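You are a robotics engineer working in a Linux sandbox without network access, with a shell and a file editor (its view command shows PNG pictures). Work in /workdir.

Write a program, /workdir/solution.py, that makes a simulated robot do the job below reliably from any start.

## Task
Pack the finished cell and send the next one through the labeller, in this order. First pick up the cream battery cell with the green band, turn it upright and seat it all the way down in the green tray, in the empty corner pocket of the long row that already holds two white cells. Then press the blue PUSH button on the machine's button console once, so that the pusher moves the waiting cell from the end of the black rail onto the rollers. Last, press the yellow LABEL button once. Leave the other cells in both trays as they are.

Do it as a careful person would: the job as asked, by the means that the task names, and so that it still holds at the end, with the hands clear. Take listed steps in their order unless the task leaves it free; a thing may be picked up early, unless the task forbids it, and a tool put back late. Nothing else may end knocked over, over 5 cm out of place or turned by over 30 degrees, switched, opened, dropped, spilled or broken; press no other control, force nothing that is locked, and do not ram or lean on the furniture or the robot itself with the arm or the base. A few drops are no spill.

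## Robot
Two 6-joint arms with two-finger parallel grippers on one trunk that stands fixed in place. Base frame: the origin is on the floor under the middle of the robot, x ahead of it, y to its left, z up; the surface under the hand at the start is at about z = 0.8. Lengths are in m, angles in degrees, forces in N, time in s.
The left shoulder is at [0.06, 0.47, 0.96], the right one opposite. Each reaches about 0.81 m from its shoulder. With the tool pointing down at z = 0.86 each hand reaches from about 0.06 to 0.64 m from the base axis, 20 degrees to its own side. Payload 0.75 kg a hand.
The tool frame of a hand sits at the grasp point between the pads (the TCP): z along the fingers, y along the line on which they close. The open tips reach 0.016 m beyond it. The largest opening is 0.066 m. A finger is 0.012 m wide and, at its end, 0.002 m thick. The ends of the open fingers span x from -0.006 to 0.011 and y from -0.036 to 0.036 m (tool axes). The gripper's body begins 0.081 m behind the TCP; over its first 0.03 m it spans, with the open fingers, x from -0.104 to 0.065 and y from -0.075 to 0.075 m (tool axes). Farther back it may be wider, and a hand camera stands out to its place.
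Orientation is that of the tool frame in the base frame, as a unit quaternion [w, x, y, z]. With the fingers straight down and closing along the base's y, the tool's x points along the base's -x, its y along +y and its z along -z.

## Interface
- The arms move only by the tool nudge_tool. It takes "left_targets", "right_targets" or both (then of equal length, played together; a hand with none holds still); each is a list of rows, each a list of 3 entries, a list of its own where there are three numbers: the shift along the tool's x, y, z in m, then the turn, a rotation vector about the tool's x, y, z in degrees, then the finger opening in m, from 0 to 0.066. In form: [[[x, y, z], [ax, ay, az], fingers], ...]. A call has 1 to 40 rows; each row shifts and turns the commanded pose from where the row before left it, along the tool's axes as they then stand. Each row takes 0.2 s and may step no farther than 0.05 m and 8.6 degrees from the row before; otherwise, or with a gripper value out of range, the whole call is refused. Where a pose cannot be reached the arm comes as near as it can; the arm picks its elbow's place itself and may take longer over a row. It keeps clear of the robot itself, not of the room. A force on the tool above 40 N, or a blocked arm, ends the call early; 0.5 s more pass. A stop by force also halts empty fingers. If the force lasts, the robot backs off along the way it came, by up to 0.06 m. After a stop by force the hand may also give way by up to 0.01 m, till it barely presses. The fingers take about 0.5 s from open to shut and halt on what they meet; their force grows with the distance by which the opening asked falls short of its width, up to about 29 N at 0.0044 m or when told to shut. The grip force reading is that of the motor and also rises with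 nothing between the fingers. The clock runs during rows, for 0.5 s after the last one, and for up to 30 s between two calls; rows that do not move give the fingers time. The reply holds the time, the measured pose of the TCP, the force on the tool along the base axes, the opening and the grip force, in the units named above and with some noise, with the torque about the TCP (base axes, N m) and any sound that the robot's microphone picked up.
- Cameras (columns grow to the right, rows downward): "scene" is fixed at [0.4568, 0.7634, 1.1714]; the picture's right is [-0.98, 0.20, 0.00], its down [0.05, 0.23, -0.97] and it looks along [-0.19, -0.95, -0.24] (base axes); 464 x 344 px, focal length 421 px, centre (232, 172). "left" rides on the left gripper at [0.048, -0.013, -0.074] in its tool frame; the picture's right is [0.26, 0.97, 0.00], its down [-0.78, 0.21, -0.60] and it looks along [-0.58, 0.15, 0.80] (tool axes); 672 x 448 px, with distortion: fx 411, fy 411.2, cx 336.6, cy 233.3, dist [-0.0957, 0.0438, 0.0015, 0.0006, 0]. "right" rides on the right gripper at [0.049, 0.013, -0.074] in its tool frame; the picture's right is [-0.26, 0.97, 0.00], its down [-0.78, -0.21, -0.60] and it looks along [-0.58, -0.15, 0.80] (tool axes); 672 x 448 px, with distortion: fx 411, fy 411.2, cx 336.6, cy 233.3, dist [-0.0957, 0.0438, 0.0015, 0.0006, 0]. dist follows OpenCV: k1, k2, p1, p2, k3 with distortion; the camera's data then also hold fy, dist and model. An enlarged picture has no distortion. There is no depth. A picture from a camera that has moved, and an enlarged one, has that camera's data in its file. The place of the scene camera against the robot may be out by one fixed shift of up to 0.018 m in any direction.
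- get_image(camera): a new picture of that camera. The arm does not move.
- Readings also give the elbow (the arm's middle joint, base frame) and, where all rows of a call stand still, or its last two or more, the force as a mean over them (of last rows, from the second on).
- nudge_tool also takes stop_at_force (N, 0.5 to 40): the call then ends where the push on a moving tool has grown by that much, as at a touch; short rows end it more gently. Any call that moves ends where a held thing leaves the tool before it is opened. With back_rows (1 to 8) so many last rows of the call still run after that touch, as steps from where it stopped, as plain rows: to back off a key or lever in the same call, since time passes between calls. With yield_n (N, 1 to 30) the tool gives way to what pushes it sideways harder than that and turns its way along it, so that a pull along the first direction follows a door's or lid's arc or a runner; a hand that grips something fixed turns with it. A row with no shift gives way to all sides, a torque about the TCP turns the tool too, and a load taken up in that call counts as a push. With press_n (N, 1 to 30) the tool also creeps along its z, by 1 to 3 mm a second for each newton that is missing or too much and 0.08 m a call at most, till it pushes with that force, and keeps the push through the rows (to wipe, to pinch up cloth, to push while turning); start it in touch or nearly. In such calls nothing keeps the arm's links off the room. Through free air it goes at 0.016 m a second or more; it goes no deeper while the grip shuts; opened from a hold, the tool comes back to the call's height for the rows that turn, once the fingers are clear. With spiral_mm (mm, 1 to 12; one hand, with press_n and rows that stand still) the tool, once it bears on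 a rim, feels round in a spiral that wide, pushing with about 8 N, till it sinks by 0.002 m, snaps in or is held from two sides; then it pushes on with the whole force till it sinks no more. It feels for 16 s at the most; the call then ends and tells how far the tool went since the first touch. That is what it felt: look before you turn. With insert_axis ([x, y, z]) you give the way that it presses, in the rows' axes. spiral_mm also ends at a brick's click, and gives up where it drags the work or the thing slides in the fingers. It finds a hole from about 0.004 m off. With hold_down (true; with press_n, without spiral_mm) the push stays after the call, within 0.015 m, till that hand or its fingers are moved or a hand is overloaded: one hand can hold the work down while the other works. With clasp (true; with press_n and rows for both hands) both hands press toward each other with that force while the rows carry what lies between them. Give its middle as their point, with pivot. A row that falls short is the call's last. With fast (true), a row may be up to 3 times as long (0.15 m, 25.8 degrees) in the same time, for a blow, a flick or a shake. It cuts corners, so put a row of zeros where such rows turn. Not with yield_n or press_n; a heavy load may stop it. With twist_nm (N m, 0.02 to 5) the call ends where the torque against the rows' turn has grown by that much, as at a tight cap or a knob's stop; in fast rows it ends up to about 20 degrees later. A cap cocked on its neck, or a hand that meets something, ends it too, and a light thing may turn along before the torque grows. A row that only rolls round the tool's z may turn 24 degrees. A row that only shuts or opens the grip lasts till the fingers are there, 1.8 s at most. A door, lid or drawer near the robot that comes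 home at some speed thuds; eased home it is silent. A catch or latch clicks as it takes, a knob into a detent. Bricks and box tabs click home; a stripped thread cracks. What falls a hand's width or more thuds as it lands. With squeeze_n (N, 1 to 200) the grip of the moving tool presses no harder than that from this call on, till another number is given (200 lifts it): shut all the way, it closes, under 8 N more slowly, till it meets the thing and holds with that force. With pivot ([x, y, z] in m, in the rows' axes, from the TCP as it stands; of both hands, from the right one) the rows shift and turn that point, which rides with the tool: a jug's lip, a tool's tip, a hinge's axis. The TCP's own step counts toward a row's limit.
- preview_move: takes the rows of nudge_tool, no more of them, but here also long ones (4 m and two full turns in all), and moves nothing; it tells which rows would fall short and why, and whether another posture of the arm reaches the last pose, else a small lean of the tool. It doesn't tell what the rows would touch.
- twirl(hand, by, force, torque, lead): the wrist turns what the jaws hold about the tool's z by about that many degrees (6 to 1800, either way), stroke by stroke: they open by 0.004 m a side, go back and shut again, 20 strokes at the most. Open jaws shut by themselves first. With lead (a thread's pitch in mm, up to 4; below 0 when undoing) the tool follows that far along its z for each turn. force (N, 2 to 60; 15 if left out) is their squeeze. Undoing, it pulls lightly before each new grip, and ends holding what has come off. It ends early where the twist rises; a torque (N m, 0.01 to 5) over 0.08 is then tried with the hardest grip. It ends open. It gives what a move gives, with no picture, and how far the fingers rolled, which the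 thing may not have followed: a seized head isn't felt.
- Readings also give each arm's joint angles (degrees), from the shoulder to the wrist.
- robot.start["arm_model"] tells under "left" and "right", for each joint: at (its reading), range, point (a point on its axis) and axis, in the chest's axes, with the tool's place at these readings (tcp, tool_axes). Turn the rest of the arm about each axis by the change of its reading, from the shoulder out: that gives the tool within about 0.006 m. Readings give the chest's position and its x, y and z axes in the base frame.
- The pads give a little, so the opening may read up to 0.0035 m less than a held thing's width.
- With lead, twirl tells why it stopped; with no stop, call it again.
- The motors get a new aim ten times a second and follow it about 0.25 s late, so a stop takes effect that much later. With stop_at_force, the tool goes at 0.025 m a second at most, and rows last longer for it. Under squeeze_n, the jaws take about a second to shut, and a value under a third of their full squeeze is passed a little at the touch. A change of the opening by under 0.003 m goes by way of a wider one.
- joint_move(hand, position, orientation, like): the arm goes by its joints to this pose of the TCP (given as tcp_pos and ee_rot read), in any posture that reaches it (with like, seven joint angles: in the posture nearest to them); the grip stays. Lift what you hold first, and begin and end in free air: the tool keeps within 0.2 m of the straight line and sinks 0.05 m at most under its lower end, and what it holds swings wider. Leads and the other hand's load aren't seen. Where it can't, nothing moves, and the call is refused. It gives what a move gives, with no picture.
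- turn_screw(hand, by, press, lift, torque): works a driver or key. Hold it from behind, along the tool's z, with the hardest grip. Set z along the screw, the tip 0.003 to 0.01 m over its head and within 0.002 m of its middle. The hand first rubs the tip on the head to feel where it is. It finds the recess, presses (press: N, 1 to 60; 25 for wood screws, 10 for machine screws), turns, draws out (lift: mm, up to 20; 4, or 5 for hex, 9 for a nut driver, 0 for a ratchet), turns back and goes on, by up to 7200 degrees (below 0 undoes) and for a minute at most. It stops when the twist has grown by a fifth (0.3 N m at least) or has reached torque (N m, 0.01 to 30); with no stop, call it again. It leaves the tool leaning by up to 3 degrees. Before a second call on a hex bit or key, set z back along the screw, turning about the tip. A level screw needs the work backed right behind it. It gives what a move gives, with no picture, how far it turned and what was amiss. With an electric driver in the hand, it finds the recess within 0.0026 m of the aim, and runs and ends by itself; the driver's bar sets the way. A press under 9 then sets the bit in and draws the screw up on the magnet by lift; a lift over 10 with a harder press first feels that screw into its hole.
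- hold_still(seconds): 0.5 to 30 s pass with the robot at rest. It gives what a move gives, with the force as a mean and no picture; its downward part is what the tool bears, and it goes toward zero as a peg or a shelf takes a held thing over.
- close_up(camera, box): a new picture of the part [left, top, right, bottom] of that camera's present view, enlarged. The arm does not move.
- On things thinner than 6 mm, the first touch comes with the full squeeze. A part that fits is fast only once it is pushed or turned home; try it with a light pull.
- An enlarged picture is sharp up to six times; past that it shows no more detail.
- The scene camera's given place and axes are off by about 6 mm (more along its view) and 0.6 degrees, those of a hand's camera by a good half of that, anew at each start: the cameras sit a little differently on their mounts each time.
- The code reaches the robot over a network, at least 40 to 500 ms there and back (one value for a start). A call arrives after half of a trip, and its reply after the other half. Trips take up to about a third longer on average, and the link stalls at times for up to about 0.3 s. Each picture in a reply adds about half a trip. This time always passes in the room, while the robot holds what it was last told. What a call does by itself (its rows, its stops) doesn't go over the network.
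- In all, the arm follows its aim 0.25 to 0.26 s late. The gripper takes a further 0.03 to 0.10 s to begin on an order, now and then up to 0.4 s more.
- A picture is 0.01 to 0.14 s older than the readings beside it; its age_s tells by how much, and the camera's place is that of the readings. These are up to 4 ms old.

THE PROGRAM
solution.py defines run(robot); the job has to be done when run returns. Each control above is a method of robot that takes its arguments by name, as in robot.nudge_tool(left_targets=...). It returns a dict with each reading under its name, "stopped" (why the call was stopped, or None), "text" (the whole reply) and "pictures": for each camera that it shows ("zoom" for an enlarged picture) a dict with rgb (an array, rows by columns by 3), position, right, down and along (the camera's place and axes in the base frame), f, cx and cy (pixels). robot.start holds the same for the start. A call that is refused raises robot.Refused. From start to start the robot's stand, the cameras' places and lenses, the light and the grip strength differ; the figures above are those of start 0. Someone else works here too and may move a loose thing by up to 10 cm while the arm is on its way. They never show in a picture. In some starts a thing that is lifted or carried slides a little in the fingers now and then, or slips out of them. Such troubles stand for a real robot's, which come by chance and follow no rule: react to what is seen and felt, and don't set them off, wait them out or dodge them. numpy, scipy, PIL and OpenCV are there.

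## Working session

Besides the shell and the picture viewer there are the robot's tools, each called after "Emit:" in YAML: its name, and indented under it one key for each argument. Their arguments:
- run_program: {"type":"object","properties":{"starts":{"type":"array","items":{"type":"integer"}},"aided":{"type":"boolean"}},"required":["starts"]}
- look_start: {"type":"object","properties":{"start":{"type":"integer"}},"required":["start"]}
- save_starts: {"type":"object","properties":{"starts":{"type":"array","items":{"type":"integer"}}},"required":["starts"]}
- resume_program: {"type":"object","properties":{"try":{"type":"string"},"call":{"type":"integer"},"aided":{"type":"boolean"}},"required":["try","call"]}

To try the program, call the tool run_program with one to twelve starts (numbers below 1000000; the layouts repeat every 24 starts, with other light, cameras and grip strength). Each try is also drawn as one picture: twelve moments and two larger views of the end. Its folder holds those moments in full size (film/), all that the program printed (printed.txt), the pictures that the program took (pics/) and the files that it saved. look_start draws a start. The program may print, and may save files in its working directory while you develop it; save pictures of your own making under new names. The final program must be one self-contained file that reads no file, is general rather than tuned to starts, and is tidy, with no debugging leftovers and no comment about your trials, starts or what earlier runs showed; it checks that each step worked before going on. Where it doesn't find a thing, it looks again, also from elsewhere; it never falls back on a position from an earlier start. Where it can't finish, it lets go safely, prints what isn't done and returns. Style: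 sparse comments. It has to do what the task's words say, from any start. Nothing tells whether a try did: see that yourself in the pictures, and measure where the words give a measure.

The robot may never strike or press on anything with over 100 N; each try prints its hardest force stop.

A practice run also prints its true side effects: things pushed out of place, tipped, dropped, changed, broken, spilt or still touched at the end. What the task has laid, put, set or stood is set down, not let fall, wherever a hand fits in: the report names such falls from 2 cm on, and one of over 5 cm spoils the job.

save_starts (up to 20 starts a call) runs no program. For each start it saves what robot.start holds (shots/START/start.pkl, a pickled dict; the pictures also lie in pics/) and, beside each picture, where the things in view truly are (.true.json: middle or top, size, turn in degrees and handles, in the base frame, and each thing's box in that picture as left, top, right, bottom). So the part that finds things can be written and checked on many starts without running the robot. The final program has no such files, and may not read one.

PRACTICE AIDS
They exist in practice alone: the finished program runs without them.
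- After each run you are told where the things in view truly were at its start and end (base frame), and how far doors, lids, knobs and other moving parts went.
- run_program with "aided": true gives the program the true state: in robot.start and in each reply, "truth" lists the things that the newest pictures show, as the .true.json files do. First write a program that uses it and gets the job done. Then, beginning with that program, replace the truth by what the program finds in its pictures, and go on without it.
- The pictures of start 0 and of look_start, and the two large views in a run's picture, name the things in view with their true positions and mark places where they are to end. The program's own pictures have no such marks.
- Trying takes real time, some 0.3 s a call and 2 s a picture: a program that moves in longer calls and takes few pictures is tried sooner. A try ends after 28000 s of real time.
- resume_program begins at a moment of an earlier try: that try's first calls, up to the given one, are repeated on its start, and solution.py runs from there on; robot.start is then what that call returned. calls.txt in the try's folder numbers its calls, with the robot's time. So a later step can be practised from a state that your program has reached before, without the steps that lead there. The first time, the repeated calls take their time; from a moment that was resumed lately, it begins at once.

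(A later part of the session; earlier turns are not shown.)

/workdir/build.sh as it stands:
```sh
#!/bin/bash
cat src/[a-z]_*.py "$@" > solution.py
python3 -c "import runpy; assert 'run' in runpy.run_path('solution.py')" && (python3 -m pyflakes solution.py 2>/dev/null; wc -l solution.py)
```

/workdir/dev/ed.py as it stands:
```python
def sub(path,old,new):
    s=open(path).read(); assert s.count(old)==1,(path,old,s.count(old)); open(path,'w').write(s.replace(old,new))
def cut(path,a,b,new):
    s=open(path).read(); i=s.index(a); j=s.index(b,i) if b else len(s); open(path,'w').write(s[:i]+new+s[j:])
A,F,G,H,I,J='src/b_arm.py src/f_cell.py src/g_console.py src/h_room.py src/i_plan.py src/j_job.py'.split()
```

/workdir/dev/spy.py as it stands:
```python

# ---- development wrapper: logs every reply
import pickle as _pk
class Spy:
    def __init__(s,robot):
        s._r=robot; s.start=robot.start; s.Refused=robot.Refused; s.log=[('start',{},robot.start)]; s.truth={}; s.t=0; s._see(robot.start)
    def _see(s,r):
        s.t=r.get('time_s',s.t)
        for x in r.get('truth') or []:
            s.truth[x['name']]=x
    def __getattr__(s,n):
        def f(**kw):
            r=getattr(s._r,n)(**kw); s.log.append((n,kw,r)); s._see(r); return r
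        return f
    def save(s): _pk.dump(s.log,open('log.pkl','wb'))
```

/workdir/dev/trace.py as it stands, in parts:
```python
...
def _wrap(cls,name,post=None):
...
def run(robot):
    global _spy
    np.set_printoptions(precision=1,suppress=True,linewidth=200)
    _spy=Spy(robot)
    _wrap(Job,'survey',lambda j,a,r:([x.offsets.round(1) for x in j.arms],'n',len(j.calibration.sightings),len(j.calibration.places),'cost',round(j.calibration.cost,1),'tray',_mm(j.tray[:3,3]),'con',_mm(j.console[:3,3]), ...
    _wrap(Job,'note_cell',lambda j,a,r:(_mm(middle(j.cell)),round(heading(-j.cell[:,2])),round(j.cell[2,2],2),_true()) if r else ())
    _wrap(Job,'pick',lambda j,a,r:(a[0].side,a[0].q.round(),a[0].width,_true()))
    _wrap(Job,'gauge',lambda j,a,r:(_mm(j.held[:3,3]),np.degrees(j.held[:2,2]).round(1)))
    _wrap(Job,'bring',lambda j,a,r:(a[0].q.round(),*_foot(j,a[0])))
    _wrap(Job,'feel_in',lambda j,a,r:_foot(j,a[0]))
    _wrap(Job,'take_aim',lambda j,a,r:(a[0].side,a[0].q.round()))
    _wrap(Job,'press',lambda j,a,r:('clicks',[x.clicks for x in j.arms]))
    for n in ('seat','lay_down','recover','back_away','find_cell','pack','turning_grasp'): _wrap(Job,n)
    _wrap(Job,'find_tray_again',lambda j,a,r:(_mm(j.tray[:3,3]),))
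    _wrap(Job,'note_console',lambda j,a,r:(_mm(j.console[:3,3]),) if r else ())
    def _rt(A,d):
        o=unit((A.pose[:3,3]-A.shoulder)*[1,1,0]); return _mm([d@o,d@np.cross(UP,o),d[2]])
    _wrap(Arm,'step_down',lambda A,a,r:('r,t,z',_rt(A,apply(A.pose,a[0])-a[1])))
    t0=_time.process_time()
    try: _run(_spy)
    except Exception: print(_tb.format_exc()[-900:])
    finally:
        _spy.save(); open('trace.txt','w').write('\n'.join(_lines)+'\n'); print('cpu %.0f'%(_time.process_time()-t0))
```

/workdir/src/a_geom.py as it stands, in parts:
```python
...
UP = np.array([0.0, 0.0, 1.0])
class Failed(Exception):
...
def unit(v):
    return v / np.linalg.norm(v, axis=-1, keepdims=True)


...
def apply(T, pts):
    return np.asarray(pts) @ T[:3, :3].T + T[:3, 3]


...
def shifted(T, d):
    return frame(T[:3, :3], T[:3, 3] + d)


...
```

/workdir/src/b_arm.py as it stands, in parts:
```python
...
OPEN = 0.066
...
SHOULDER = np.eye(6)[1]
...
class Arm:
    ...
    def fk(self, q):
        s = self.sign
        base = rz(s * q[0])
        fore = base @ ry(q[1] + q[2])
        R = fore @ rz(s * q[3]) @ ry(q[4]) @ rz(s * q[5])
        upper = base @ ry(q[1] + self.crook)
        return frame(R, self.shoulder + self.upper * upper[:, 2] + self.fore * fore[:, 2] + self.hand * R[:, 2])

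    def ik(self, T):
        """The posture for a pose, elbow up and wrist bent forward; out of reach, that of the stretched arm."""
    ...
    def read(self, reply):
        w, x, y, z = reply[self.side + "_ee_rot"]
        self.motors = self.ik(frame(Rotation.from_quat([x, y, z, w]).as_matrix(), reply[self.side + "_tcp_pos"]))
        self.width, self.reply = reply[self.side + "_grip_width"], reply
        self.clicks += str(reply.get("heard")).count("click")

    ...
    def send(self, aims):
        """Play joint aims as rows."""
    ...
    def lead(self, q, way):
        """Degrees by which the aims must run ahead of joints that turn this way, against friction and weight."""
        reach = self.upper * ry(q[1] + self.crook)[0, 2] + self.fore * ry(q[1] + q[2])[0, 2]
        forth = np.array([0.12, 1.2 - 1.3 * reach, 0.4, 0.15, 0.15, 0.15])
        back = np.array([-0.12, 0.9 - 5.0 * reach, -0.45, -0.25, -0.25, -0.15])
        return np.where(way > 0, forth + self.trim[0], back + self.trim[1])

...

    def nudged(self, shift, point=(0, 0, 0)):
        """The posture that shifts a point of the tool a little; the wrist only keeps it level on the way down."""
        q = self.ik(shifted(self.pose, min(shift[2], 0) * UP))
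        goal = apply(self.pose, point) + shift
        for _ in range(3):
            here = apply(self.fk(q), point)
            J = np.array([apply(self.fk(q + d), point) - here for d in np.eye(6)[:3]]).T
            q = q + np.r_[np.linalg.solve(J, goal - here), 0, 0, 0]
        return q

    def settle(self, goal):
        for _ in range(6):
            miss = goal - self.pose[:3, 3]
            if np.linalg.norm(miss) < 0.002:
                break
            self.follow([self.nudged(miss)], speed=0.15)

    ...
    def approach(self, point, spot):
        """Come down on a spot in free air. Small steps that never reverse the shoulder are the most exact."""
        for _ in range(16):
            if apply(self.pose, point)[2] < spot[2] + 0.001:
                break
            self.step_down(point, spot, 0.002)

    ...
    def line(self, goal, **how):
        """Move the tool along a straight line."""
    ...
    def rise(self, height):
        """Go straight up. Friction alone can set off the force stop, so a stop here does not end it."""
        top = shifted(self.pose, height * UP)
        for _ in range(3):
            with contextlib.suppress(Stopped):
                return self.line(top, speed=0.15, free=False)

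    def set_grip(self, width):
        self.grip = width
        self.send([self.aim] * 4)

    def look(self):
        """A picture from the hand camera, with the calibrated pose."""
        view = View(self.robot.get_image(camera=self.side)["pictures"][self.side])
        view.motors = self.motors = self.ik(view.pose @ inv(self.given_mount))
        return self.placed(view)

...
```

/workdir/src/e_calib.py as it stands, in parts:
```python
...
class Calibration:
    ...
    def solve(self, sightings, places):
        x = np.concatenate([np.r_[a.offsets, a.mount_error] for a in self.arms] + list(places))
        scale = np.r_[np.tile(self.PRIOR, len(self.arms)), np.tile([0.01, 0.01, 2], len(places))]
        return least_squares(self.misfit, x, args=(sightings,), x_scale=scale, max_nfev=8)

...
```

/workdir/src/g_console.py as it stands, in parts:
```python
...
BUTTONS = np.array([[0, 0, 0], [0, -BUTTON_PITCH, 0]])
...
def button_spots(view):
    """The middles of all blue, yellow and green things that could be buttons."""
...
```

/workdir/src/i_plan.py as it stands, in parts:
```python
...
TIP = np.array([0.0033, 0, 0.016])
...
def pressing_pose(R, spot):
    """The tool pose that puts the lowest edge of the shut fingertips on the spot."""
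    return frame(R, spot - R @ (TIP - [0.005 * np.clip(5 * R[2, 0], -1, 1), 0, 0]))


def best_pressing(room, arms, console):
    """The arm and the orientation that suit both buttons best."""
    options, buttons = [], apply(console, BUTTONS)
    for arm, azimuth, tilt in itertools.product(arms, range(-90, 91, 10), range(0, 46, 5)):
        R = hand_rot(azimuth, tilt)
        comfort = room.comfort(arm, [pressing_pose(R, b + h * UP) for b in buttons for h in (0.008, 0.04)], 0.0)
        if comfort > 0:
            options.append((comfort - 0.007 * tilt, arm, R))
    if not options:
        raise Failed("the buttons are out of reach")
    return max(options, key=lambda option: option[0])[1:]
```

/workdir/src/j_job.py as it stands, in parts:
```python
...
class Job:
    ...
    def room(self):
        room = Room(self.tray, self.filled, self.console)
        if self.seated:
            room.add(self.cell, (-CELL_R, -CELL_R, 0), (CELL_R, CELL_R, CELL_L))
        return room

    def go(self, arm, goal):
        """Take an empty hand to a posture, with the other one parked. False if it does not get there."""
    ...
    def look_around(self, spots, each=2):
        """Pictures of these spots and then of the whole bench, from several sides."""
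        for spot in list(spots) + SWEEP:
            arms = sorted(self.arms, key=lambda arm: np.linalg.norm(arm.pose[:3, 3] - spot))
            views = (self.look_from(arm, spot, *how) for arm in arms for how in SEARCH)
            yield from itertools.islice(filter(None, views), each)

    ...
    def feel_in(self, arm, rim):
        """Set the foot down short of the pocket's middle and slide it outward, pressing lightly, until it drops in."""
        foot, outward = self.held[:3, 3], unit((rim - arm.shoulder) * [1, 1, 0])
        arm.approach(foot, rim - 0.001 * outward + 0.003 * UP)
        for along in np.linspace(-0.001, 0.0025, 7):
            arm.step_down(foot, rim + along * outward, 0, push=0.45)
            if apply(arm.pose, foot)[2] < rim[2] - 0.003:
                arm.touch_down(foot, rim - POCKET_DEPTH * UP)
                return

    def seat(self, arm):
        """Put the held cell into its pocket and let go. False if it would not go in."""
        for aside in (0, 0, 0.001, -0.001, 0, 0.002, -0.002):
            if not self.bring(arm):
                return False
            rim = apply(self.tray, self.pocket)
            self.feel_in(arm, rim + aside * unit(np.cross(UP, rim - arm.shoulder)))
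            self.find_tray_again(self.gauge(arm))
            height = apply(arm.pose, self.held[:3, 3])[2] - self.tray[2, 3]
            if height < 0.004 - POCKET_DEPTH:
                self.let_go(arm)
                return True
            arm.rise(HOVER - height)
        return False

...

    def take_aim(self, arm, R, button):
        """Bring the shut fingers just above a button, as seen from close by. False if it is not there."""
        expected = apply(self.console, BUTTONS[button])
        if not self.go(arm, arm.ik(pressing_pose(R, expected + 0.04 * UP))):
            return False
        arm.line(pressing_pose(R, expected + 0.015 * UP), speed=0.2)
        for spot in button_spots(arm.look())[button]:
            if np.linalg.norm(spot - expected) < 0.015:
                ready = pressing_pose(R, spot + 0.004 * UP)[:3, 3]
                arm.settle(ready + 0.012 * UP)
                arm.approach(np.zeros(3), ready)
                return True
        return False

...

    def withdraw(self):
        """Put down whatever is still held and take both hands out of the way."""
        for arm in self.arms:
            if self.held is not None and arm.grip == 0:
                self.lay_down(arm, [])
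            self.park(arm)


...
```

Emit:
run_program:
  starts: [3,4,5]
  aided: true

```text
start 3: the program ran to its end; ended at 1281 s after 756 calls; force stops 14, the hardest at 40 N; side effects: none; picture: runs/028_start3/film.png
truly, at the start (base frame, m): labelled cell middle [0.38, 0.195, 0.811], turned 0.0 degrees; green finished tray pocket two top [0.371, 0.067, 0.803], turned 180.0 degrees; blue push button middle [0.517, 0.031, 0.857], slid to -0.0 (shut 0.0, open 0.003); yellow label button middle [0.517, -0.009, 0.857], slid to -0.0 (shut 0.0, open 0.003); stock cell middle [0.371, -0.047, 0.838], turned -90.0 degrees; stock cell middle [0.371, -0.009, 0.838], turned -90.0 degrees; stock cell middle [0.409, -0.047, 0.838], turned -90.0 degrees; green finished tray middle [0.39, 0.01, 0.813], turned 180.0 degrees; white feed button middle [0.517, 0.071, 0.857], slid to -0.0 (shut 0.0, open 0.003); new cell middle [0.519, 0.153, 0.838], turned -61.0 degrees; new cell middle [0.519, 0.191, 0.838], turned -99.0 degrees; red emergency stop middle [0.517, -0.142, 0.877], slid to 0.0 (shut 0.0, open 0.006); new cell middle [0.519, 0.229, 0.838], turned 94.0 degrees; black reset button middle [0.517, -0.089, 0.857], slid to -0.0 (shut 0.0, open 0.003); green cycle button middle [0.517, -0.049, 0.857], slid to -0.0 (shut 0.0, open 0.003); new cell middle [0.519, 0.267, 0.838], turned -111.0 degrees
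truly, at the end (base frame, m): labelled cell middle [0.38, 0.195, 0.811], turned 0.0 degrees; green finished tray pocket two top [0.371, 0.067, 0.803], turned 180.0 degrees; blue push button middle [0.517, 0.031, 0.857], slid to -0.0 (shut 0.0, open 0.003); yellow label button middle [0.517, -0.009, 0.857], slid to -0.0 (shut 0.0, open 0.003); white feed button middle [0.517, 0.071, 0.857], slid to -0.0 (shut 0.0, open 0.003); green cycle button middle [0.517, -0.049, 0.857], slid to -0.0 (shut 0.0, open 0.003); black reset button middle [0.517, -0.089, 0.857], slid to -0.0 (shut 0.0, open 0.003); new cell middle [0.519, 0.153, 0.838], turned -61.0 degrees; purple returned cell middle [0.557, 0.153, 0.838], turned -20.0 degrees; stock cell middle [0.409, -0.047, 0.838], turned -90.0 degrees; red emergency stop middle [0.517, -0.142, 0.877], slid to 0.0 (shut 0.0, open 0.006); green finished tray middle [0.39, 0.01, 0.813], turned 180.0 degrees; stock cell middle [0.371, -0.009, 0.838], turned -90.0 degrees; new cell middle [0.519, 0.191, 0.838], turned -99.0 degrees; blue returned cell middle [0.557, 0.191, 0.838], turned -70.0 degrees; stock cell middle [0.371, -0.047, 0.838], turned -90.0 degrees
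truly, parts that move: blue push button slides from 0 (shut) to 3 (open) mm: -0 at the start, -0 to 3 on the way, -0 at the end; yellow label button slides from 0 (shut) to 3 (open) mm: -0 at the start, -0 to -0 on the way, -0 at the end; white feed button slides from 0 (shut) to 3 (open) mm: -0 at the start, -0 to -0 on the way, -0 at the end; red emergency stop slides from 0 (shut) to 6 (open) mm: 0 at the start, 0 to 0 on the way, 0 at the end; black reset button slides from 0 (shut) to 3 (open) mm: -0 at the start, -0 to -0 on the way, -0 at the end; green cycle button slides from 0 (shut) to 3 (open) mm: -0 at the start, -0 to -0 on the way, -0 at the end; red main switch turns from 0 (shut) to 90 (open) degrees: 90 at the start, 90 to 90 on the way, 90 at the end; red tester probe slides from 0 (shut) to 13 (open) mm: 0 at the start, 0 to 0 on the way, 0 at the end
left [ 42.  40.  71.   8.  36. -14.] [array([ -9., -16.]), array([ -8., -17.]), array([ -5., -19.])]
(2, 0.5, 1, 0) 1111S11111111111111S111S11111111S1S [ 0.2 -0.  -1.6 -3.4 22.4] [-2.7 -3.7]
(1, 0.5, 0.9, 1) 11S11111111111S1S11111111111S11111S [ 0.1  0.8 -1.6 -3.5 18.4] [-2.6 -3.6]
(2, 0.9, 0.9, 1) 111111111111111111111111111111 [ 0.2  0.4 -1.3 -3.5 20.3] [-2.2 -3.7]
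(3, 0.5, 1, 1) 11111111111111111S1111111111111 [-0.1  0.5 -1.6 -3.4 20.4] [-2.3 -3.7]
(2, 0.5, 1, 2) 11121111111S1S1111111111111S11111 [-0.   0.6 -0.5 -3.8 15.1] [-1.4 -4. ]
(5, 0.5, 1, 2) 111111111111111111111111111111 [-0.1  0.3 -0.4 -3.8 15.5] [-1.4 -4. ]

start 4: the program ran to its end; ended at 1351 s after 757 calls; force stops 18, the hardest at 40 N; side effects: none; picture: runs/028_start4/film.png
truly, at the start (base frame, m): labelled cell middle [0.38, 0.145, 0.811], turned 0.0 degrees; green finished tray pocket two top [0.371, 0.017, 0.803], turned 180.0 degrees; blue push button middle [0.517, -0.019, 0.857], slid to -0.0 (shut 0.0, open 0.003); yellow label button middle [0.517, -0.059, 0.857], slid to -0.0 (shut 0.0, open 0.003); stock cell middle [0.371, -0.097, 0.838], turned -90.0 degrees; stock cell middle [0.371, -0.059, 0.838], turned -90.0 degrees; stock cell middle [0.409, -0.097, 0.838], turned -90.0 degrees; green finished tray middle [0.39, -0.04, 0.813], turned 180.0 degrees; new cell middle [0.519, 0.179, 0.838], turned 94.0 degrees; new cell middle [0.519, 0.141, 0.838], turned -99.0 degrees; new cell middle [0.519, 0.217, 0.838], turned -111.0 degrees; new cell middle [0.519, 0.103, 0.838], turned -61.0 degrees; red emergency stop middle [0.517, -0.192, 0.877], slid to 0.0 (shut 0.0, open 0.006); white feed button middle [0.517, 0.021, 0.857], slid to -0.0 (shut 0.0, open 0.003); black reset button middle [0.517, -0.139, 0.857], slid to -0.0 (shut 0.0, open 0.003); green cycle button middle [0.517, -0.099, 0.857], slid to -0.0 (shut 0.0, open 0.003)
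truly, at the end (base frame, m): labelled cell middle [0.38, 0.145, 0.811], turned 0.0 degrees; green finished tray pocket two top [0.371, 0.017, 0.803], turned 180.0 degrees; blue push button middle [0.517, -0.019, 0.857], slid to -0.0 (shut 0.0, open 0.003); yellow label button middle [0.517, -0.059, 0.857], slid to -0.0 (shut 0.0, open 0.003); white feed button middle [0.517, 0.021, 0.857], slid to -0.0 (shut 0.0, open 0.003); new cell middle [0.519, 0.103, 0.838], turned -61.0 degrees; purple returned cell middle [0.557, 0.103, 0.838], turned -20.0 degrees; stock cell middle [0.409, -0.097, 0.838], turned -90.0 degrees; green finished tray middle [0.39, -0.04, 0.813], turned 180.0 degrees; new cell middle [0.519, 0.141, 0.838], turned -99.0 degrees; stock cell middle [0.371, -0.059, 0.838], turned -90.0 degrees; red emergency stop middle [0.517, -0.192, 0.877], slid to 0.0 (shut 0.0, open 0.006); blue returned cell middle [0.557, 0.141, 0.838], turned -70.0 degrees; stock cell middle [0.371, -0.097, 0.838], turned -90.0 degrees; red main switch middle [0.571, -0.192, 0.862], turned to 90.0 degrees (shut 0.0, open 90.0); black infeed tray middle [0.538, 0.16, 0.813], turned -90.0 degrees
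truly, parts that move: blue push button slides from 0 (shut) to 3 (open) mm: -0 at the start, -0 to 3 on the way, -0 at the end; yellow label button slides from 0 (shut) to 3 (open) mm: -0 at the start, -0 to -0 on the way, -0 at the end; red emergency stop slides from 0 (shut) to 6 (open) mm: 0 at the start, 0 to 0 on the way, 0 at the end; white feed button slides from 0 (shut) to 3 (open) mm: -0 at the start, -0 to -0 on the way, -0 at the end; black reset button slides from 0 (shut) to 3 (open) mm: -0 at the start, -0 to -0 on the way, -0 at the end; green cycle button slides from 0 (shut) to 3 (open) mm: -0 at the start, -0 to -0 on the way, -0 at the end; red main switch turns from 0 (shut) to 90 (open) degrees: 90 at the start, 90 to 90 on the way, 90 at the end; red tester probe slides from 0 (shut) to 13 (open) mm: 0 at the start, 0 to 0 on the way, 0 at the end
right [ 43.  45.  60.   4.  45. -10.] [array([ -7., -17.]), array([ -6., -17.]), array([ -2., -20.])]
(2, 0.5, 1, 0) 111111111111111111111111111111 [ 0.  -0.1 -0.6 -1.3 25.4] [-1.3 -1.5]
(1, 0.5, 0.9, 1) 2S11112S3S111111S11111111S11S111S1111 [-0.3  0.1 -0.6 -1.4 21.5] [-1.5 -1.7]
(2, 0.9, 0.9, 1) 11111S1111S1S11111S1111111111112S11 [ 0.   0.3 -0.4 -1.4 20.7] [-1.2 -1.6]
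(3, 0.5, 1, 1) 1111111111111121111S11111111111 [ 0.4  1.2 -0.3 -1.4 23.5] [-1.3 -1.6]
(2, 0.5, 1, 2) 1S111111111S1111S1111111111111S11S1 [ 0.1  0.8  1.8 -1.5 18.6] [ 0.4 -1.6]
(5, 0.5, 1, 2) 111111111111111111111111111111 [-0.   0.5  1.9 -1.5 19. ] [ 0.2 -1.7]

start 5: the program ran to its end; ended at 1574 s after 755 calls; force stops 17, the hardest at 40 N; side effects: none; picture: runs/028_start5/film.png
truly, at the start (base frame, m): labelled cell middle [0.38, 0.095, 0.811], turned 0.0 degrees; green finished tray pocket two top [0.371, -0.033, 0.803], turned -180.0 degrees; blue push button middle [0.517, -0.069, 0.857], slid to -0.0 (shut 0.0, open 0.003); yellow label button middle [0.517, -0.109, 0.857], slid to -0.0 (shut 0.0, open 0.003); stock cell middle [0.371, -0.147, 0.838], turned -90.0 degrees; red emergency stop middle [0.517, -0.242, 0.877], slid to 0.0 (shut 0.0, open 0.006); stock cell middle [0.409, -0.147, 0.838], turned -90.0 degrees; stock cell middle [0.371, -0.109, 0.838], turned -90.0 degrees; black reset button middle [0.517, -0.189, 0.857], slid to -0.0 (shut 0.0, open 0.003); green cycle button middle [0.517, -0.149, 0.857], slid to -0.0 (shut 0.0, open 0.003); green finished tray middle [0.39, -0.09, 0.813], turned -180.0 degrees; red main switch middle [0.571, -0.242, 0.862], turned to 90.0 degrees (shut 0.0, open 90.0); white feed button middle [0.517, -0.029, 0.857], slid to -0.0 (shut 0.0, open 0.003); new cell middle [0.519, 0.053, 0.838], turned -61.0 degrees; new cell middle [0.519, 0.091, 0.838], turned -99.0 degrees; new cell middle [0.519, 0.129, 0.838], turned 94.0 degrees
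truly, at the end (base frame, m): labelled cell middle [0.38, 0.095, 0.811], turned 0.0 degrees; green finished tray pocket two top [0.371, -0.033, 0.803], turned -180.0 degrees; blue push button middle [0.517, -0.069, 0.857], slid to -0.0 (shut 0.0, open 0.003); yellow label button middle [0.517, -0.109, 0.857], slid to -0.0 (shut 0.0, open 0.003); white feed button middle [0.517, -0.029, 0.857], slid to -0.0 (shut 0.0, open 0.003); green cycle button middle [0.517, -0.149, 0.857], slid to -0.0 (shut 0.0, open 0.003); black reset button middle [0.517, -0.189, 0.857], slid to -0.0 (shut 0.0, open 0.003); new cell middle [0.519, 0.053, 0.838], turned -61.0 degrees; purple returned cell middle [0.557, 0.053, 0.838], turned -20.0 degrees; stock cell middle [0.409, -0.147, 0.838], turned -90.0 degrees; green finished tray middle [0.39, -0.09, 0.813], turned -180.0 degrees; new cell middle [0.519, 0.091, 0.838], turned -99.0 degrees; stock cell middle [0.371, -0.109, 0.838], turned -90.0 degrees; red emergency stop middle [0.517, -0.242, 0.877], slid to 0.0 (shut 0.0, open 0.006); blue returned cell middle [0.557, 0.091, 0.838], turned -70.0 degrees; stock cell middle [0.371, -0.147, 0.838], turned -90.0 degrees
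truly, parts that move: blue push button slides from 0 (shut) to 3 (open) mm: -0 at the start, -0 to 3 on the way, -0 at the end; yellow label button slides from 0 (shut) to 3 (open) mm: -0 at the start, -0 to -0 on the way, -0 at the end; red emergency stop slides from 0 (shut) to 6 (open) mm: 0 at the start, 0 to 0 on the way, 0 at the end; black reset button slides from 0 (shut) to 3 (open) mm: -0 at the start, -0 to -0 on the way, -0 at the end; green cycle button slides from 0 (shut) to 3 (open) mm: -0 at the start, -0 to -0 on the way, -0 at the end; red main switch turns from 0 (shut) to 90 (open) degrees: 90 at the start, 90 to 90 on the way, 90 at the end; white feed button slides from 0 (shut) to 3 (open) mm: -0 at the start, -0 to -0 on the way, -0 at the end
right [42. 44. 60. -1. 57.  1.] [array([ -7., -16.]), array([ -6., -17.]), array([ -1., -21.])]
(2, 0.5, 1, 0) 111111111111111111111111111111 [-0.1  0.6 -1.3 -3.5 23.1] [-2.4 -3.7]
(1, 0.5, 0.9, 1) 11S1S1S1111S1S11111111111S111S1111111 [ 0.1  0.4 -1.  -3.6 20.1] [-2.3 -3.8]
(2, 0.9, 0.9, 1) 11111111111S21S11S1S11S111121111111 [ 0.2  1.  -0.7 -3.5 20.6] [-2.1 -3.8]
(3, 0.5, 1, 1) 121111111111111111111111111111 [-0.   0.7 -0.8 -3.6 21.5] [-1.7 -3.7]
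(2, 0.5, 1, 2) 2S1111111111111S1111S11111111111S1S [ 0.  -0.   1.8 -3.7 18.7] [ 0.6 -3.9]
(5, 0.5, 1, 2) 111111111111111111111111111111 [-0.3  0.3  1.9 -3.7 19.2] [ 0.9 -3.8]
```

```bash
cd /workdir && python3 - <<'EOF'
exec(open('dev/ed.py').read())
cut(A,"    def nudged(","    def settle(",'''    def solved(self, q, point, goal, joints):
        """The posture near q that brings a point of the tool to the goal by these three joints."""
        steps = np.eye(6)[joints]
        for _ in range(3):
            here = apply(self.fk(q), point)
            J = np.array([apply(self.fk(q + step), point) - here for step in steps]).T
            q = q + np.linalg.solve(J, goal - here) @ steps
        return q

    def nudged(self, shift, point=(0, 0, 0)):
        """The posture that shifts a point of the tool a little; the wrist only keeps it level on the way down."""
        q = self.ik(shifted(self.pose, min(shift[2], 0) * UP))
        return self.solved(q, point, apply(self.pose, point) + shift, [0, 1, 2])

    def outward(self, spot):
        return unit((spot - self.shoulder) * [1, 1, 0])

''')
sub(A,"    def set_grip(",'''    def poke(self, point, shift):
        """Push a point of the tool through the shift and twice as far again, then lift it off at once.

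        The shoulder stays at rest during the push, as its jerky start would make a button bounce."""
        turn = self.solved(self.q, point, apply(self.pose, point) + shift, [2, 3, 4]) - self.q
        end = self.motors + 3 * turn
        end = np.where(abs(turn) > 0.05, end + self.lead(end, turn), self.aim)
        with contextlib.suppress(Stopped):
            self.send(list(np.linspace(self.aim, end, 6)[1:] - 0.3 * SHOULDER))
        self.send([self.motors - 4.5 * SHOULDER])

    def set_grip(''')
sub(J,"foot, outward = self.held[:3, 3], unit((rim - arm.shoulder) * [1, 1, 0])","foot, outward = self.held[:3, 3], arm.outward(rim)")
sub(J,"aside * unit(np.cross(UP, rim - arm.shoulder))","aside * np.cross(UP, arm.outward(rim))")
cut(J,"    def take_aim(","    def withdraw(",'''    def aim_and_poke(self, arm, R, button):
        """Bring the shut fingers just above a button and push it, if it is to be seen there from close by."""
        expected = apply(self.console, BUTTONS[button])
        if not self.go(arm, arm.ik(pressing_pose(R, expected + 0.04 * UP))):
            return
        arm.line(pressing_pose(R, expected + 0.022 * UP), speed=0.2)
        for spot in button_spots(arm.look())[button]:
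            if np.linalg.norm(spot - expected) < 0.015:
                stroke = -0.01 * UP - 0.0015 * arm.outward(spot)
                ready = pressing_pose(R, spot + 0.0015 * arm.outward(spot) - stroke)[:3, 3]
                arm.settle(ready + 0.012 * UP)
                arm.approach(np.zeros(3), ready)
                return arm.poke(TIP, stroke)

    def press(self, button):
        """Press a button once; only a stroke that gave no click is repeated."""
        for _ in range(4):
            arm, R = best_pressing(self.room(), self.arms, self.console)
            clicks = arm.clicks
            arm.set_grip(0.0)
            with contextlib.suppress(Stopped):
                self.aim_and_poke(arm, R, button)
            arm.rise(0.02)
            if arm.clicks > clicks:
                self.robot.hold_still(seconds=4)
                return
            arm.set_grip(OPEN)
            any(map(self.note_console, self.look_around([self.console[:3, 3]])))
        raise Failed("the button did not click")

''')
sub(I,"options.append((comfort - 0.007 * tilt, arm, R))","twisted = abs(arm.ik(pressing_pose(R, buttons.mean(0)))[3])\n            options.append((comfort - 0.007 * tilt - 0.004 * twisted, arm, R))")
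p='dev/trace.py'
sub(p,"_wrap(Job,'take_aim',lambda j,a,r:(a[0].side,a[0].q.round()))","_wrap(Job,'aim_and_poke',lambda j,a,r:(a[0].side,a[0].q.round(),a[0].clicks))")
sub(p,"print('cpu %.0f'%(_time.process_time()-t0))","print('cpu %.0f'%(_time.process_time()-t0),'heard',[(i,r['heard']) for i,(n,k,r) in enumerate(_spy.log) if r.get('heard')],{n:sum(' %s '%n in l for l in _lines) for n in ('pick','feel_in','lay_down','recover','back_away','EXC')})")
EOF
./build.sh dev/spy.py dev/trace.py
```

```text
1417 solution.py
```

Emit:
run_program:
  starts: [0,1,2]
  aided: true

```text
start 0: the program ran to its end; ended at 1102 s after 442 calls; force stops 0; side effects: none; picture: runs/029_start0/film.png
truly, at the start (base frame, m): labelled cell middle [0.38, 0.195, 0.811], turned 0.0 degrees; green finished tray pocket two top [0.371, 0.067, 0.803], turned 180.0 degrees; blue push button middle [0.517, 0.031, 0.857], slid to -0.0 (shut 0.0, open 0.003); yellow label button middle [0.517, -0.009, 0.857], slid to -0.0 (shut 0.0, open 0.003); stock cell middle [0.371, -0.047, 0.838], turned -90.0 degrees; stock cell middle [0.371, -0.009, 0.838], turned -90.0 degrees; stock cell middle [0.409, -0.047, 0.838], turned -90.0 degrees; green finished tray middle [0.39, 0.01, 0.813], turned 180.0 degrees; red emergency stop middle [0.517, -0.142, 0.877], slid to 0.0 (shut 0.0, open 0.006); black reset button middle [0.517, -0.089, 0.857], slid to -0.0 (shut 0.0, open 0.003); green cycle button middle [0.517, -0.049, 0.857], slid to -0.0 (shut 0.0, open 0.003); white feed button middle [0.517, 0.071, 0.857], slid to -0.0 (shut 0.0, open 0.003); new cell middle [0.519, 0.153, 0.838], turned -61.0 degrees; new cell middle [0.519, 0.191, 0.838], turned -99.0 degrees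; red main switch middle [0.571, -0.142, 0.862], turned to 90.0 degrees (shut 0.0, open 90.0); new cell middle [0.519, 0.229, 0.838], turned 94.0 degrees
truly, at the end (base frame, m): labelled cell middle [0.39, 0.059, 0.838], turned 60.0 degrees; green finished tray pocket two top [0.389, 0.06, 0.803], turned 174.0 degrees; blue push button middle [0.517, 0.031, 0.857], slid to -0.0 (shut 0.0, open 0.003); yellow label button middle [0.517, -0.009, 0.857], slid to -0.0 (shut 0.0, open 0.003); new cell middle [0.519, 0.267, 0.838], turned -111.0 degrees; new cell middle [0.519, 0.229, 0.838], turned 94.0 degrees; new cell middle [0.519, 0.191, 0.838], turned -99.0 degrees; cleaning brush middle [0.52, -0.37, 0.817], turned -96.0 degrees; red emergency stop middle [0.517, -0.142, 0.877], slid to 0.0 (shut 0.0, open 0.006); stock cell middle [0.378, -0.054, 0.838], turned -96.0 degrees; new cell middle [0.557, 0.267, 0.838], turned 129.0 degrees; new cell middle [0.519, 0.153, 0.838], turned -61.0 degrees; new cell middle [0.557, 0.229, 0.838], turned 46.0 degrees; stock cell middle [0.416, -0.057, 0.838], turned -96.0 degrees
truly, parts that move: blue push button slides from 0 (shut) to 3 (open) mm: -0 at the start, -0 to 3 on the way, -0 at the end; yellow label button slides from 0 (shut) to 3 (open) mm: -0 at the start, -0 to 3 on the way, -0 at the end; red emergency stop slides from 0 (shut) to 6 (open) mm: 0 at the start, 0 to 0 on the way, 0 at the end; black reset button slides from 0 (shut) to 3 (open) mm: -0 at the start, -0 to -0 on the way, -0 at the end; green cycle button slides from 0 (shut) to 3 (open) mm: -0 at the start, -0 to -0 on the way, -0 at the end; white feed button slides from 0 (shut) to 3 (open) mm: -0 at the start, -0 to -0 on the way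, -0 at the end; red main switch turns from 0 (shut) to 90 (open) degrees: 90 at the start, 90 to 90 on the way, 90 at the end; red tester probe slides from 0 (shut) to 13 (open) mm: 0 at the start, 0 to 0 on the way, 0 at the end
cpu 70 heard [(416, 'click'), (438, 'click')] {'pick': 11, 'feel_in': 12, 'lay_down': 0, 'recover': 0, 'back_away': 0, 'EXC': 0}

start 1: the program ran to its end; ended at 297 s after 118 calls; force stops 0; side effects: none; picture: runs/029_start1/film.png
truly, at the start (base frame, m): labelled cell middle [0.38, 0.145, 0.811], turned 0.0 degrees; green finished tray pocket two top [0.371, 0.017, 0.803], turned -180.0 degrees; blue push button middle [0.517, -0.019, 0.857], slid to -0.0 (shut 0.0, open 0.003); yellow label button middle [0.517, -0.059, 0.857], slid to -0.0 (shut 0.0, open 0.003); stock cell middle [0.371, -0.097, 0.838], turned -90.0 degrees; stock cell middle [0.409, -0.097, 0.838], turned -90.0 degrees; stock cell middle [0.371, -0.059, 0.838], turned -90.0 degrees; red emergency stop middle [0.517, -0.192, 0.877], slid to 0.0 (shut 0.0, open 0.006); green finished tray middle [0.39, -0.04, 0.813], turned -180.0 degrees; black reset button middle [0.517, -0.139, 0.857], slid to -0.0 (shut 0.0, open 0.003); green cycle button middle [0.517, -0.099, 0.857], slid to -0.0 (shut 0.0, open 0.003); red main switch middle [0.571, -0.192, 0.862], turned to 90.0 degrees (shut 0.0, open 90.0); white feed button middle [0.517, 0.021, 0.857], slid to -0.0 (shut 0.0, open 0.003); new cell middle [0.519, 0.103, 0.838], turned -61.0 degrees; new cell middle [0.519, 0.141, 0.838], turned -99.0 degrees; new cell middle [0.519, 0.179, 0.838], turned 94.0 degrees
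truly, at the end (base frame, m): labelled cell middle [0.373, 0.017, 0.838], turned 140.0 degrees; green finished tray pocket two top [0.372, 0.017, 0.803], turned 180.0 degrees; blue push button middle [0.517, -0.019, 0.857], slid to -0.0 (shut 0.0, open 0.003); yellow label button middle [0.517, -0.059, 0.857], slid to -0.0 (shut 0.0, open 0.003); stock cell middle [0.371, -0.097, 0.838], turned -90.0 degrees; red emergency stop middle [0.517, -0.192, 0.877], slid to 0.0 (shut 0.0, open 0.006); stock cell middle [0.409, -0.097, 0.838], turned -90.0 degrees; stock cell middle [0.371, -0.059, 0.838], turned -90.0 degrees; new cell middle [0.519, 0.179, 0.838], turned 94.0 degrees
truly, parts that move: blue push button slides from 0 (shut) to 3 (open) mm: -0 at the start, -0 to 3 on the way, -0 at the end; yellow label button slides from 0 (shut) to 3 (open) mm: -0 at the start, -0 to 3 on the way, -0 at the end; red emergency stop slides from 0 (shut) to 6 (open) mm: 0 at the start, 0 to 0 on the way, 0 at the end; black reset button slides from 0 (shut) to 3 (open) mm: -0 at the start, -0 to -0 on the way, -0 at the end; green cycle button slides from 0 (shut) to 3 (open) mm: -0 at the start, -0 to -0 on the way, -0 at the end; red main switch turns from 0 (shut) to 90 (open) degrees: 90 at the start, 90 to 90 on the way, 90 at the end; white feed button slides from 0 (shut) to 3 (open) mm: -0 at the start, -0 to -0 on the way, -0 at the end; red tester probe slides from 0 (shut) to 13 (open) mm: 0 at the start, 0 to 0 on the way, 0 at the end
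cpu 17 heard [(97, 'click'), (114, 'click')] {'pick': 1, 'feel_in': 2, 'lay_down': 0, 'recover': 0, 'back_away': 0, 'EXC': 0}

start 2: the program ran to its end; ended at 241 s after 96 calls; force stops 0; side effects: none; picture: runs/029_start2/film.png
truly, at the start (base frame, m): labelled cell middle [0.38, 0.095, 0.811], turned 0.0 degrees; green finished tray pocket two top [0.371, -0.033, 0.803], turned -180.0 degrees; blue push button middle [0.517, -0.069, 0.857], slid to -0.0 (shut 0.0, open 0.003); yellow label button middle [0.517, -0.109, 0.857], slid to -0.0 (shut 0.0, open 0.003); stock cell middle [0.371, -0.147, 0.838], turned -90.0 degrees; red emergency stop middle [0.517, -0.242, 0.877], slid to 0.0 (shut 0.0, open 0.006); stock cell middle [0.409, -0.147, 0.838], turned -90.0 degrees; stock cell middle [0.371, -0.109, 0.838], turned -90.0 degrees; black reset button middle [0.517, -0.189, 0.857], slid to -0.0 (shut 0.0, open 0.003); green cycle button middle [0.517, -0.149, 0.857], slid to -0.0 (shut 0.0, open 0.003); green finished tray middle [0.39, -0.09, 0.813], turned -180.0 degrees; red main switch middle [0.571, -0.242, 0.862], turned to 90.0 degrees (shut 0.0, open 90.0); white feed button middle [0.517, -0.029, 0.857], slid to -0.0 (shut 0.0, open 0.003); new cell middle [0.519, 0.091, 0.838], turned -99.0 degrees; new cell middle [0.519, 0.129, 0.838], turned 94.0 degrees; new cell middle [0.519, 0.053, 0.838], turned -61.0 degrees
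truly, at the end (base frame, m): labelled cell middle [0.371, -0.029, 0.838], turned 92.0 degrees; green finished tray pocket two top [0.372, -0.03, 0.803], turned 180.0 degrees; blue push button middle [0.517, -0.069, 0.857], slid to -0.0 (shut 0.0, open 0.003); yellow label button middle [0.517, -0.109, 0.857], slid to -0.0 (shut 0.0, open 0.003); stock cell middle [0.371, -0.144, 0.838], turned -90.0 degrees; stock cell middle [0.409, -0.144, 0.838], turned -90.0 degrees; red emergency stop middle [0.517, -0.242, 0.877], slid to 0.0 (shut 0.0, open 0.006); stock cell middle [0.371, -0.106, 0.838], turned -90.0 degrees; black reset button middle [0.517, -0.189, 0.857], slid to -0.0 (shut 0.0, open 0.003); green finished tray middle [0.39, -0.087, 0.813], turned 180.0 degrees; green cycle button middle [0.517, -0.149, 0.857], slid to -0.0 (shut 0.0, open 0.003); red main switch middle [0.571, -0.242, 0.862], turned to 90.0 degrees (shut 0.0, open 90.0)
truly, parts that move: blue push button slides from 0 (shut) to 3 (open) mm: -0 at the start, -0 to 3 on the way, -0 at the end; yellow label button slides from 0 (shut) to 3 (open) mm: -0 at the start, -0 to 3 on the way, -0 at the end; red emergency stop slides from 0 (shut) to 6 (open) mm: 0 at the start, 0 to 0 on the way, 0 at the end; black reset button slides from 0 (shut) to 3 (open) mm: -0 at the start, -0 to -0 on the way, -0 at the end; green cycle button slides from 0 (shut) to 3 (open) mm: -0 at the start, -0 to -0 on the way, -0 at the end; red main switch turns from 0 (shut) to 90 (open) degrees: 90 at the start, 90 to 90 on the way, 90 at the end; white feed button slides from 0 (shut) to 3 (open) mm: -0 at the start, -0 to -0 on the way, -0 at the end
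cpu 15 heard [(75, 'click'), (92, 'click')] {'pick': 1, 'feel_in': 1, 'lay_down': 0, 'recover': 0, 'back_away': 0, 'EXC': 0}
```

```bash
cd /workdir && grep -v "note_console" runs/029_start0/trace.txt | cut -c1-190 | sed -n 1,95p
```

```text
21 t90 note_cell True [373.4 199.4 810.9] 91 0.0 ([0.38, 0.195, 0.811], 0.0, 90)
21 t90 survey  [array([ 0.3,  0.5, -0.4, -3.6,  3.4,  1.6]), array([ 2. ,  0.6, -0.3, -3.9, -1.1, -2. ])] n 8 1 cost 37.1 tray [385.8  15.1 826. ] con [515.5  36.7 861. ] 1.2
24 t107 note_cell True [373.7 199.6 807.8] 91 -0.0 ([0.38, 0.195, 0.811], 0.0, 90)
26 t111 note_cell True [373.5 200.9 807. ] 91 -0.02 ([0.38, 0.195, 0.811], 0.0, 90)
28 t115 note_cell True [373.2 200.8 807.2] 91 -0.01 ([0.38, 0.195, 0.811], 0.0, 90)
31 t122 pick True left [ 52.  44.  75. -20.  91. 148.] 0.0202 ([0.382, 0.195, 0.824], 1.0, 90)
32 t122 gauge  [-45.6   1.3  42.8] [47.7 -0.5]
35 t136 gauge  [-41.1   0.6  38.5] [47.  -0.7]
35 t136 find_tray_again True [386.3  13.9 825.6]
37 t139 gauge  [-41.2   0.5  38.5] [47.1 -0.5]
37 t139 find_tray_again True [386.4  13.9 825.4]
37 t139 bring True [ 36.  22. 113.  85.  41.  59.] foot-rim [-1.4  1.8 11. ] tilt [ 0.2 -0. ] ([0.37, 0.069, 0.872], 33.0, 1)
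38 t142 step_down 0.0014083575985761598 r,t,z [-0.9 -1.4  6.6]
39 t144 step_down 0.0019933115939565482 r,t,z [0.1 0.3 4.6]
40 t145 step_down 0.002203630239626553 r,t,z [-0.3  1.5  2.4]
41 t147 step_down 0.0015579524687990842 r,t,z [ 0.1 -0.7  0.9]
42 t149 step_down 0.005643440973851388 r,t,z [-1.2 -0.9 -1.8]
43 t151 step_down 0.00638499371547363 r,t,z [-3.1 -1.3 -8.2]
44 t153 step_down 0.007943684815499119 r,t,z [-3.5 -1.7  6.9]
45 t156 step_down 0.007523794151672036 r,t,z [-3.1 -1.3 -0.6]
46 t158 step_down 4.061465846016965e-05 r,t,z [ 0.1 -0.7 -0.7]
46 t158 feel_in  foot-rim [ -0.4  -0.5 -23.7] tilt [ 0.8 -0.4] ([0.372, 0.066, 0.838], 33.0, 1)
47 t158 gauge  [-41.1   1.8  38.4] [47.  -1.6]
47 t158 find_tray_again True [386.9  13.3 824.6]
50 t167 seat True
52 t176 find_tray_again True [386.   15.7 827.5]
52 t176 note_cell True [370.9  68.9 833.3] 158 1.0 ([0.372, 0.066, 0.838], 33.0, 0)
52 t176 find_cell 
54 t186 note_cell True [367.   69.9 835.6] 107 1.0 ([0.372, 0.066, 0.838], 33.0, 0)
57 t192 note_cell True [367.4  70.1 836.9] 87 1.0 ([0.372, 0.066, 0.838], 33.0, 0)
59 t195 note_cell True [367.1  70.4 836.9] 83 1.0 ([0.372, 0.066, 0.838], 33.0, 0)
64 t207 pick True left [ 34.  27. 103.  70.  55.  63.] 0.0202 ([0.371, 0.066, 0.878], 33.0, 0)
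65 t207 gauge  [-37.7   0.3  37.8] [47.  -0.4]
67 t212 gauge  [-37.7   0.2  37.8] [47.  -0.2]
67 t212 find_tray_again True [387.   13.4 825.1]
67 t212 bring True [ 36.  21. 113.  83.  42.  61.] foot-rim [-0.2  2.7 16.9] tilt [-0.1 -0.3] ([0.372, 0.069, 0.877], 48.0, 0)
68 t215 step_down 0.0008686587751013386 r,t,z [-0.7  1.7 13. ]
69 t217 step_down 0.0017846351089442214 r,t,z [ 0.1  0.4 11.2]
70 t218 step_down 0.0033947442444010045 r,t,z [-0.9 -1.1  7.8]
71 t220 step_down 0.0019987524466923423 r,t,z [1.5 1.  5.8]
72 t222 step_down 0.003689279080065666 r,t,z [-2.1 -0.9  2.1]
73 t224 step_down 0.0031117148173971376 r,t,z [-2.1 -1.  -1. ]
74 t226 step_down 0.0029479481624618 r,t,z [-1.4 -0.4 -0.9]
75 t228 step_down 0.003969033288078849 r,t,z [-2.1 -0.1 -4.9]
76 t230 step_down 0.004997545473057641 r,t,z [-1.  -0.1 13.1]
77 t233 step_down 0.003476556505911943 r,t,z [1.  0.1 9.6]
78 t235 step_down 0.004187160323301575 r,t,z [-0.6 -0.1  5.4]
79 t237 step_down 0.005573654728857513 r,t,z [-0.7  0.1 -0.1]
80 t240 step_down 0.00041803752698676977 r,t,z [ 2.3  0.4 -0.6]
80 t240 feel_in  foot-rim [  1.8  -1.6 -23.6] tilt [-0.1 -0.6] ([0.375, 0.064, 0.838], 48.0, 0)
81 t240 gauge  [-37.9   0.6  37.3] [47.3 -0.5]
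81 t240 find_tray_again True [388.7  11.9 824.5]
84 t249 seat True
86 t258 find_tray_again True [388.   13.6 827.2]
86 t258 note_cell True [373.9  67.  833.2] 146 1.0 ([0.375, 0.064, 0.838], 48.0, 0)
86 t258 find_cell 
88 t267 note_cell True [370.2  68.6 835.9] 94 1.0 ([0.375, 0.064, 0.838], 48.0, 0)
93 t277 note_cell True [370.4  68.8 836.4] 84 1.0 ([0.375, 0.064, 0.838], 48.0, 0)
95 t281 note_cell True [370.2  68.7 837. ] 90 1.0 ([0.375, 0.064, 0.838], 48.0, 0)
98 t289 pick True left [ 33.  28. 101.  69.  56.  64.] 0.0202 ([0.374, 0.065, 0.875], 47.0, 2)
99 t289 gauge  [-40.6   1.2  39.5] [47.2 -1.3]
101 t294 gauge  [-40.5   1.2  39.5] [47.2 -1.3]
101 t294 find_tray_again True [389.4  11.6 825.7]
101 t294 bring True [ 36.  21. 112.  85.  41.  59.] foot-rim [ 1.3  0.1 18.3] tilt [-0.6  0.4] ([0.377, 0.066, 0.879], 62.0, 1)
102 t296 step_down 0.0031010854530021392 r,t,z [-0.8  0.  12.2]
103 t298 step_down 0.0012942693611491807 r,t,z [ 0.8  1.  10.9]
104 t300 step_down 0.0006502416560616453 r,t,z [ 1.9  0.6 10.3]
105 t302 step_down 0.0014732855128798406 r,t,z [ 1.6 -0.2  8.8]
106 t304 step_down 0.002650098295659653 r,t,z [-0.2  0.3  6.2]
107 t305 step_down 0.0016981484245118805 r,t,z [-0.2  0.4  4.5]
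108 t307 step_down 0.003824071961431641 r,t,z [-1.5 -0.1  0.7]
109 t309 step_down 0.0031907610734186465 r,t,z [-1.8 -1.5  0.5]
110 t311 step_down 0.004175719088305829 r,t,z [-1.9 -0.2 -3.7]
111 t314 step_down 0.0053694950988395496 r,t,z [-0.6 -1.2 13.9]
112 t316 step_down 0.005160299588379602 r,t,z [0.5 1.5 8.8]
113 t318 step_down 0.00392241714455932 r,t,z [ 0.5 -0.7  4.8]
114 t320 step_down 0.004614854669854562 r,t,z [ 0.3 -0.7  0.2]
115 t323 step_down 0.0012005068218637893 r,t,z [ 1.4 -0.3 -1. ]
116 t325 step_down 3.060741860660965e-05 r,t,z [ 2.4 -0.1 -1. ]
116 t325 feel_in  foot-rim [  1.4  -2.  -24. ] tilt [-0.2  0.7] ([0.378, 0.063, 0.838], 63.0, 1)
117 t325 gauge  [-40.8   1.5  39. ] [47.5 -1.4]
117 t325 find_tray_again True [391.4  10.2 825.2]
120 t334 seat True
122 t343 find_tray_again True [390.5  12.3 827.3]
122 t343 note_cell True [377.3  66.  833.3] 161 1.0 ([0.379, 0.063, 0.838], 63.0, 0)
122 t343 find_cell 
125 t355 note_cell True [374.8  65.7 836.9] 112 1.0 ([0.379, 0.063, 0.838], 63.0, 0)
127 t359 note_cell True [374.5  66.3 837.6] 119 1.0 ([0.379, 0.063, 0.838], 63.0, 0)
129 t363 note_cell True [374.5  66.6 837.6] 118 1.0 ([0.379, 0.063, 0.838], 63.0, 0)
133 t373 pick True left [ 41.  18. 117.  97.  28.  60.] 0.0202 ([0.377, 0.064, 0.876], 63.0, 1)
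134 t373 gauge  [-40.4   0.2  38.6] [47.  -0.2]
136 t378 gauge  [-40.4   0.3  38.6] [47.  -0.3]
136 t378 find_tray_again True [390.9  10.1 825.1]
136 t378 bring True [ 36.  22. 111.  83.  42.  61.] foot-rim [ 0.2  3.3 13.6] tilt [0.2 0.3] ([0.378, 0.068, 0.874], 49.0, 1)
137 t381 step_down 0.002143390351680652 r,t,z [-1.   1.6  8.4]
```

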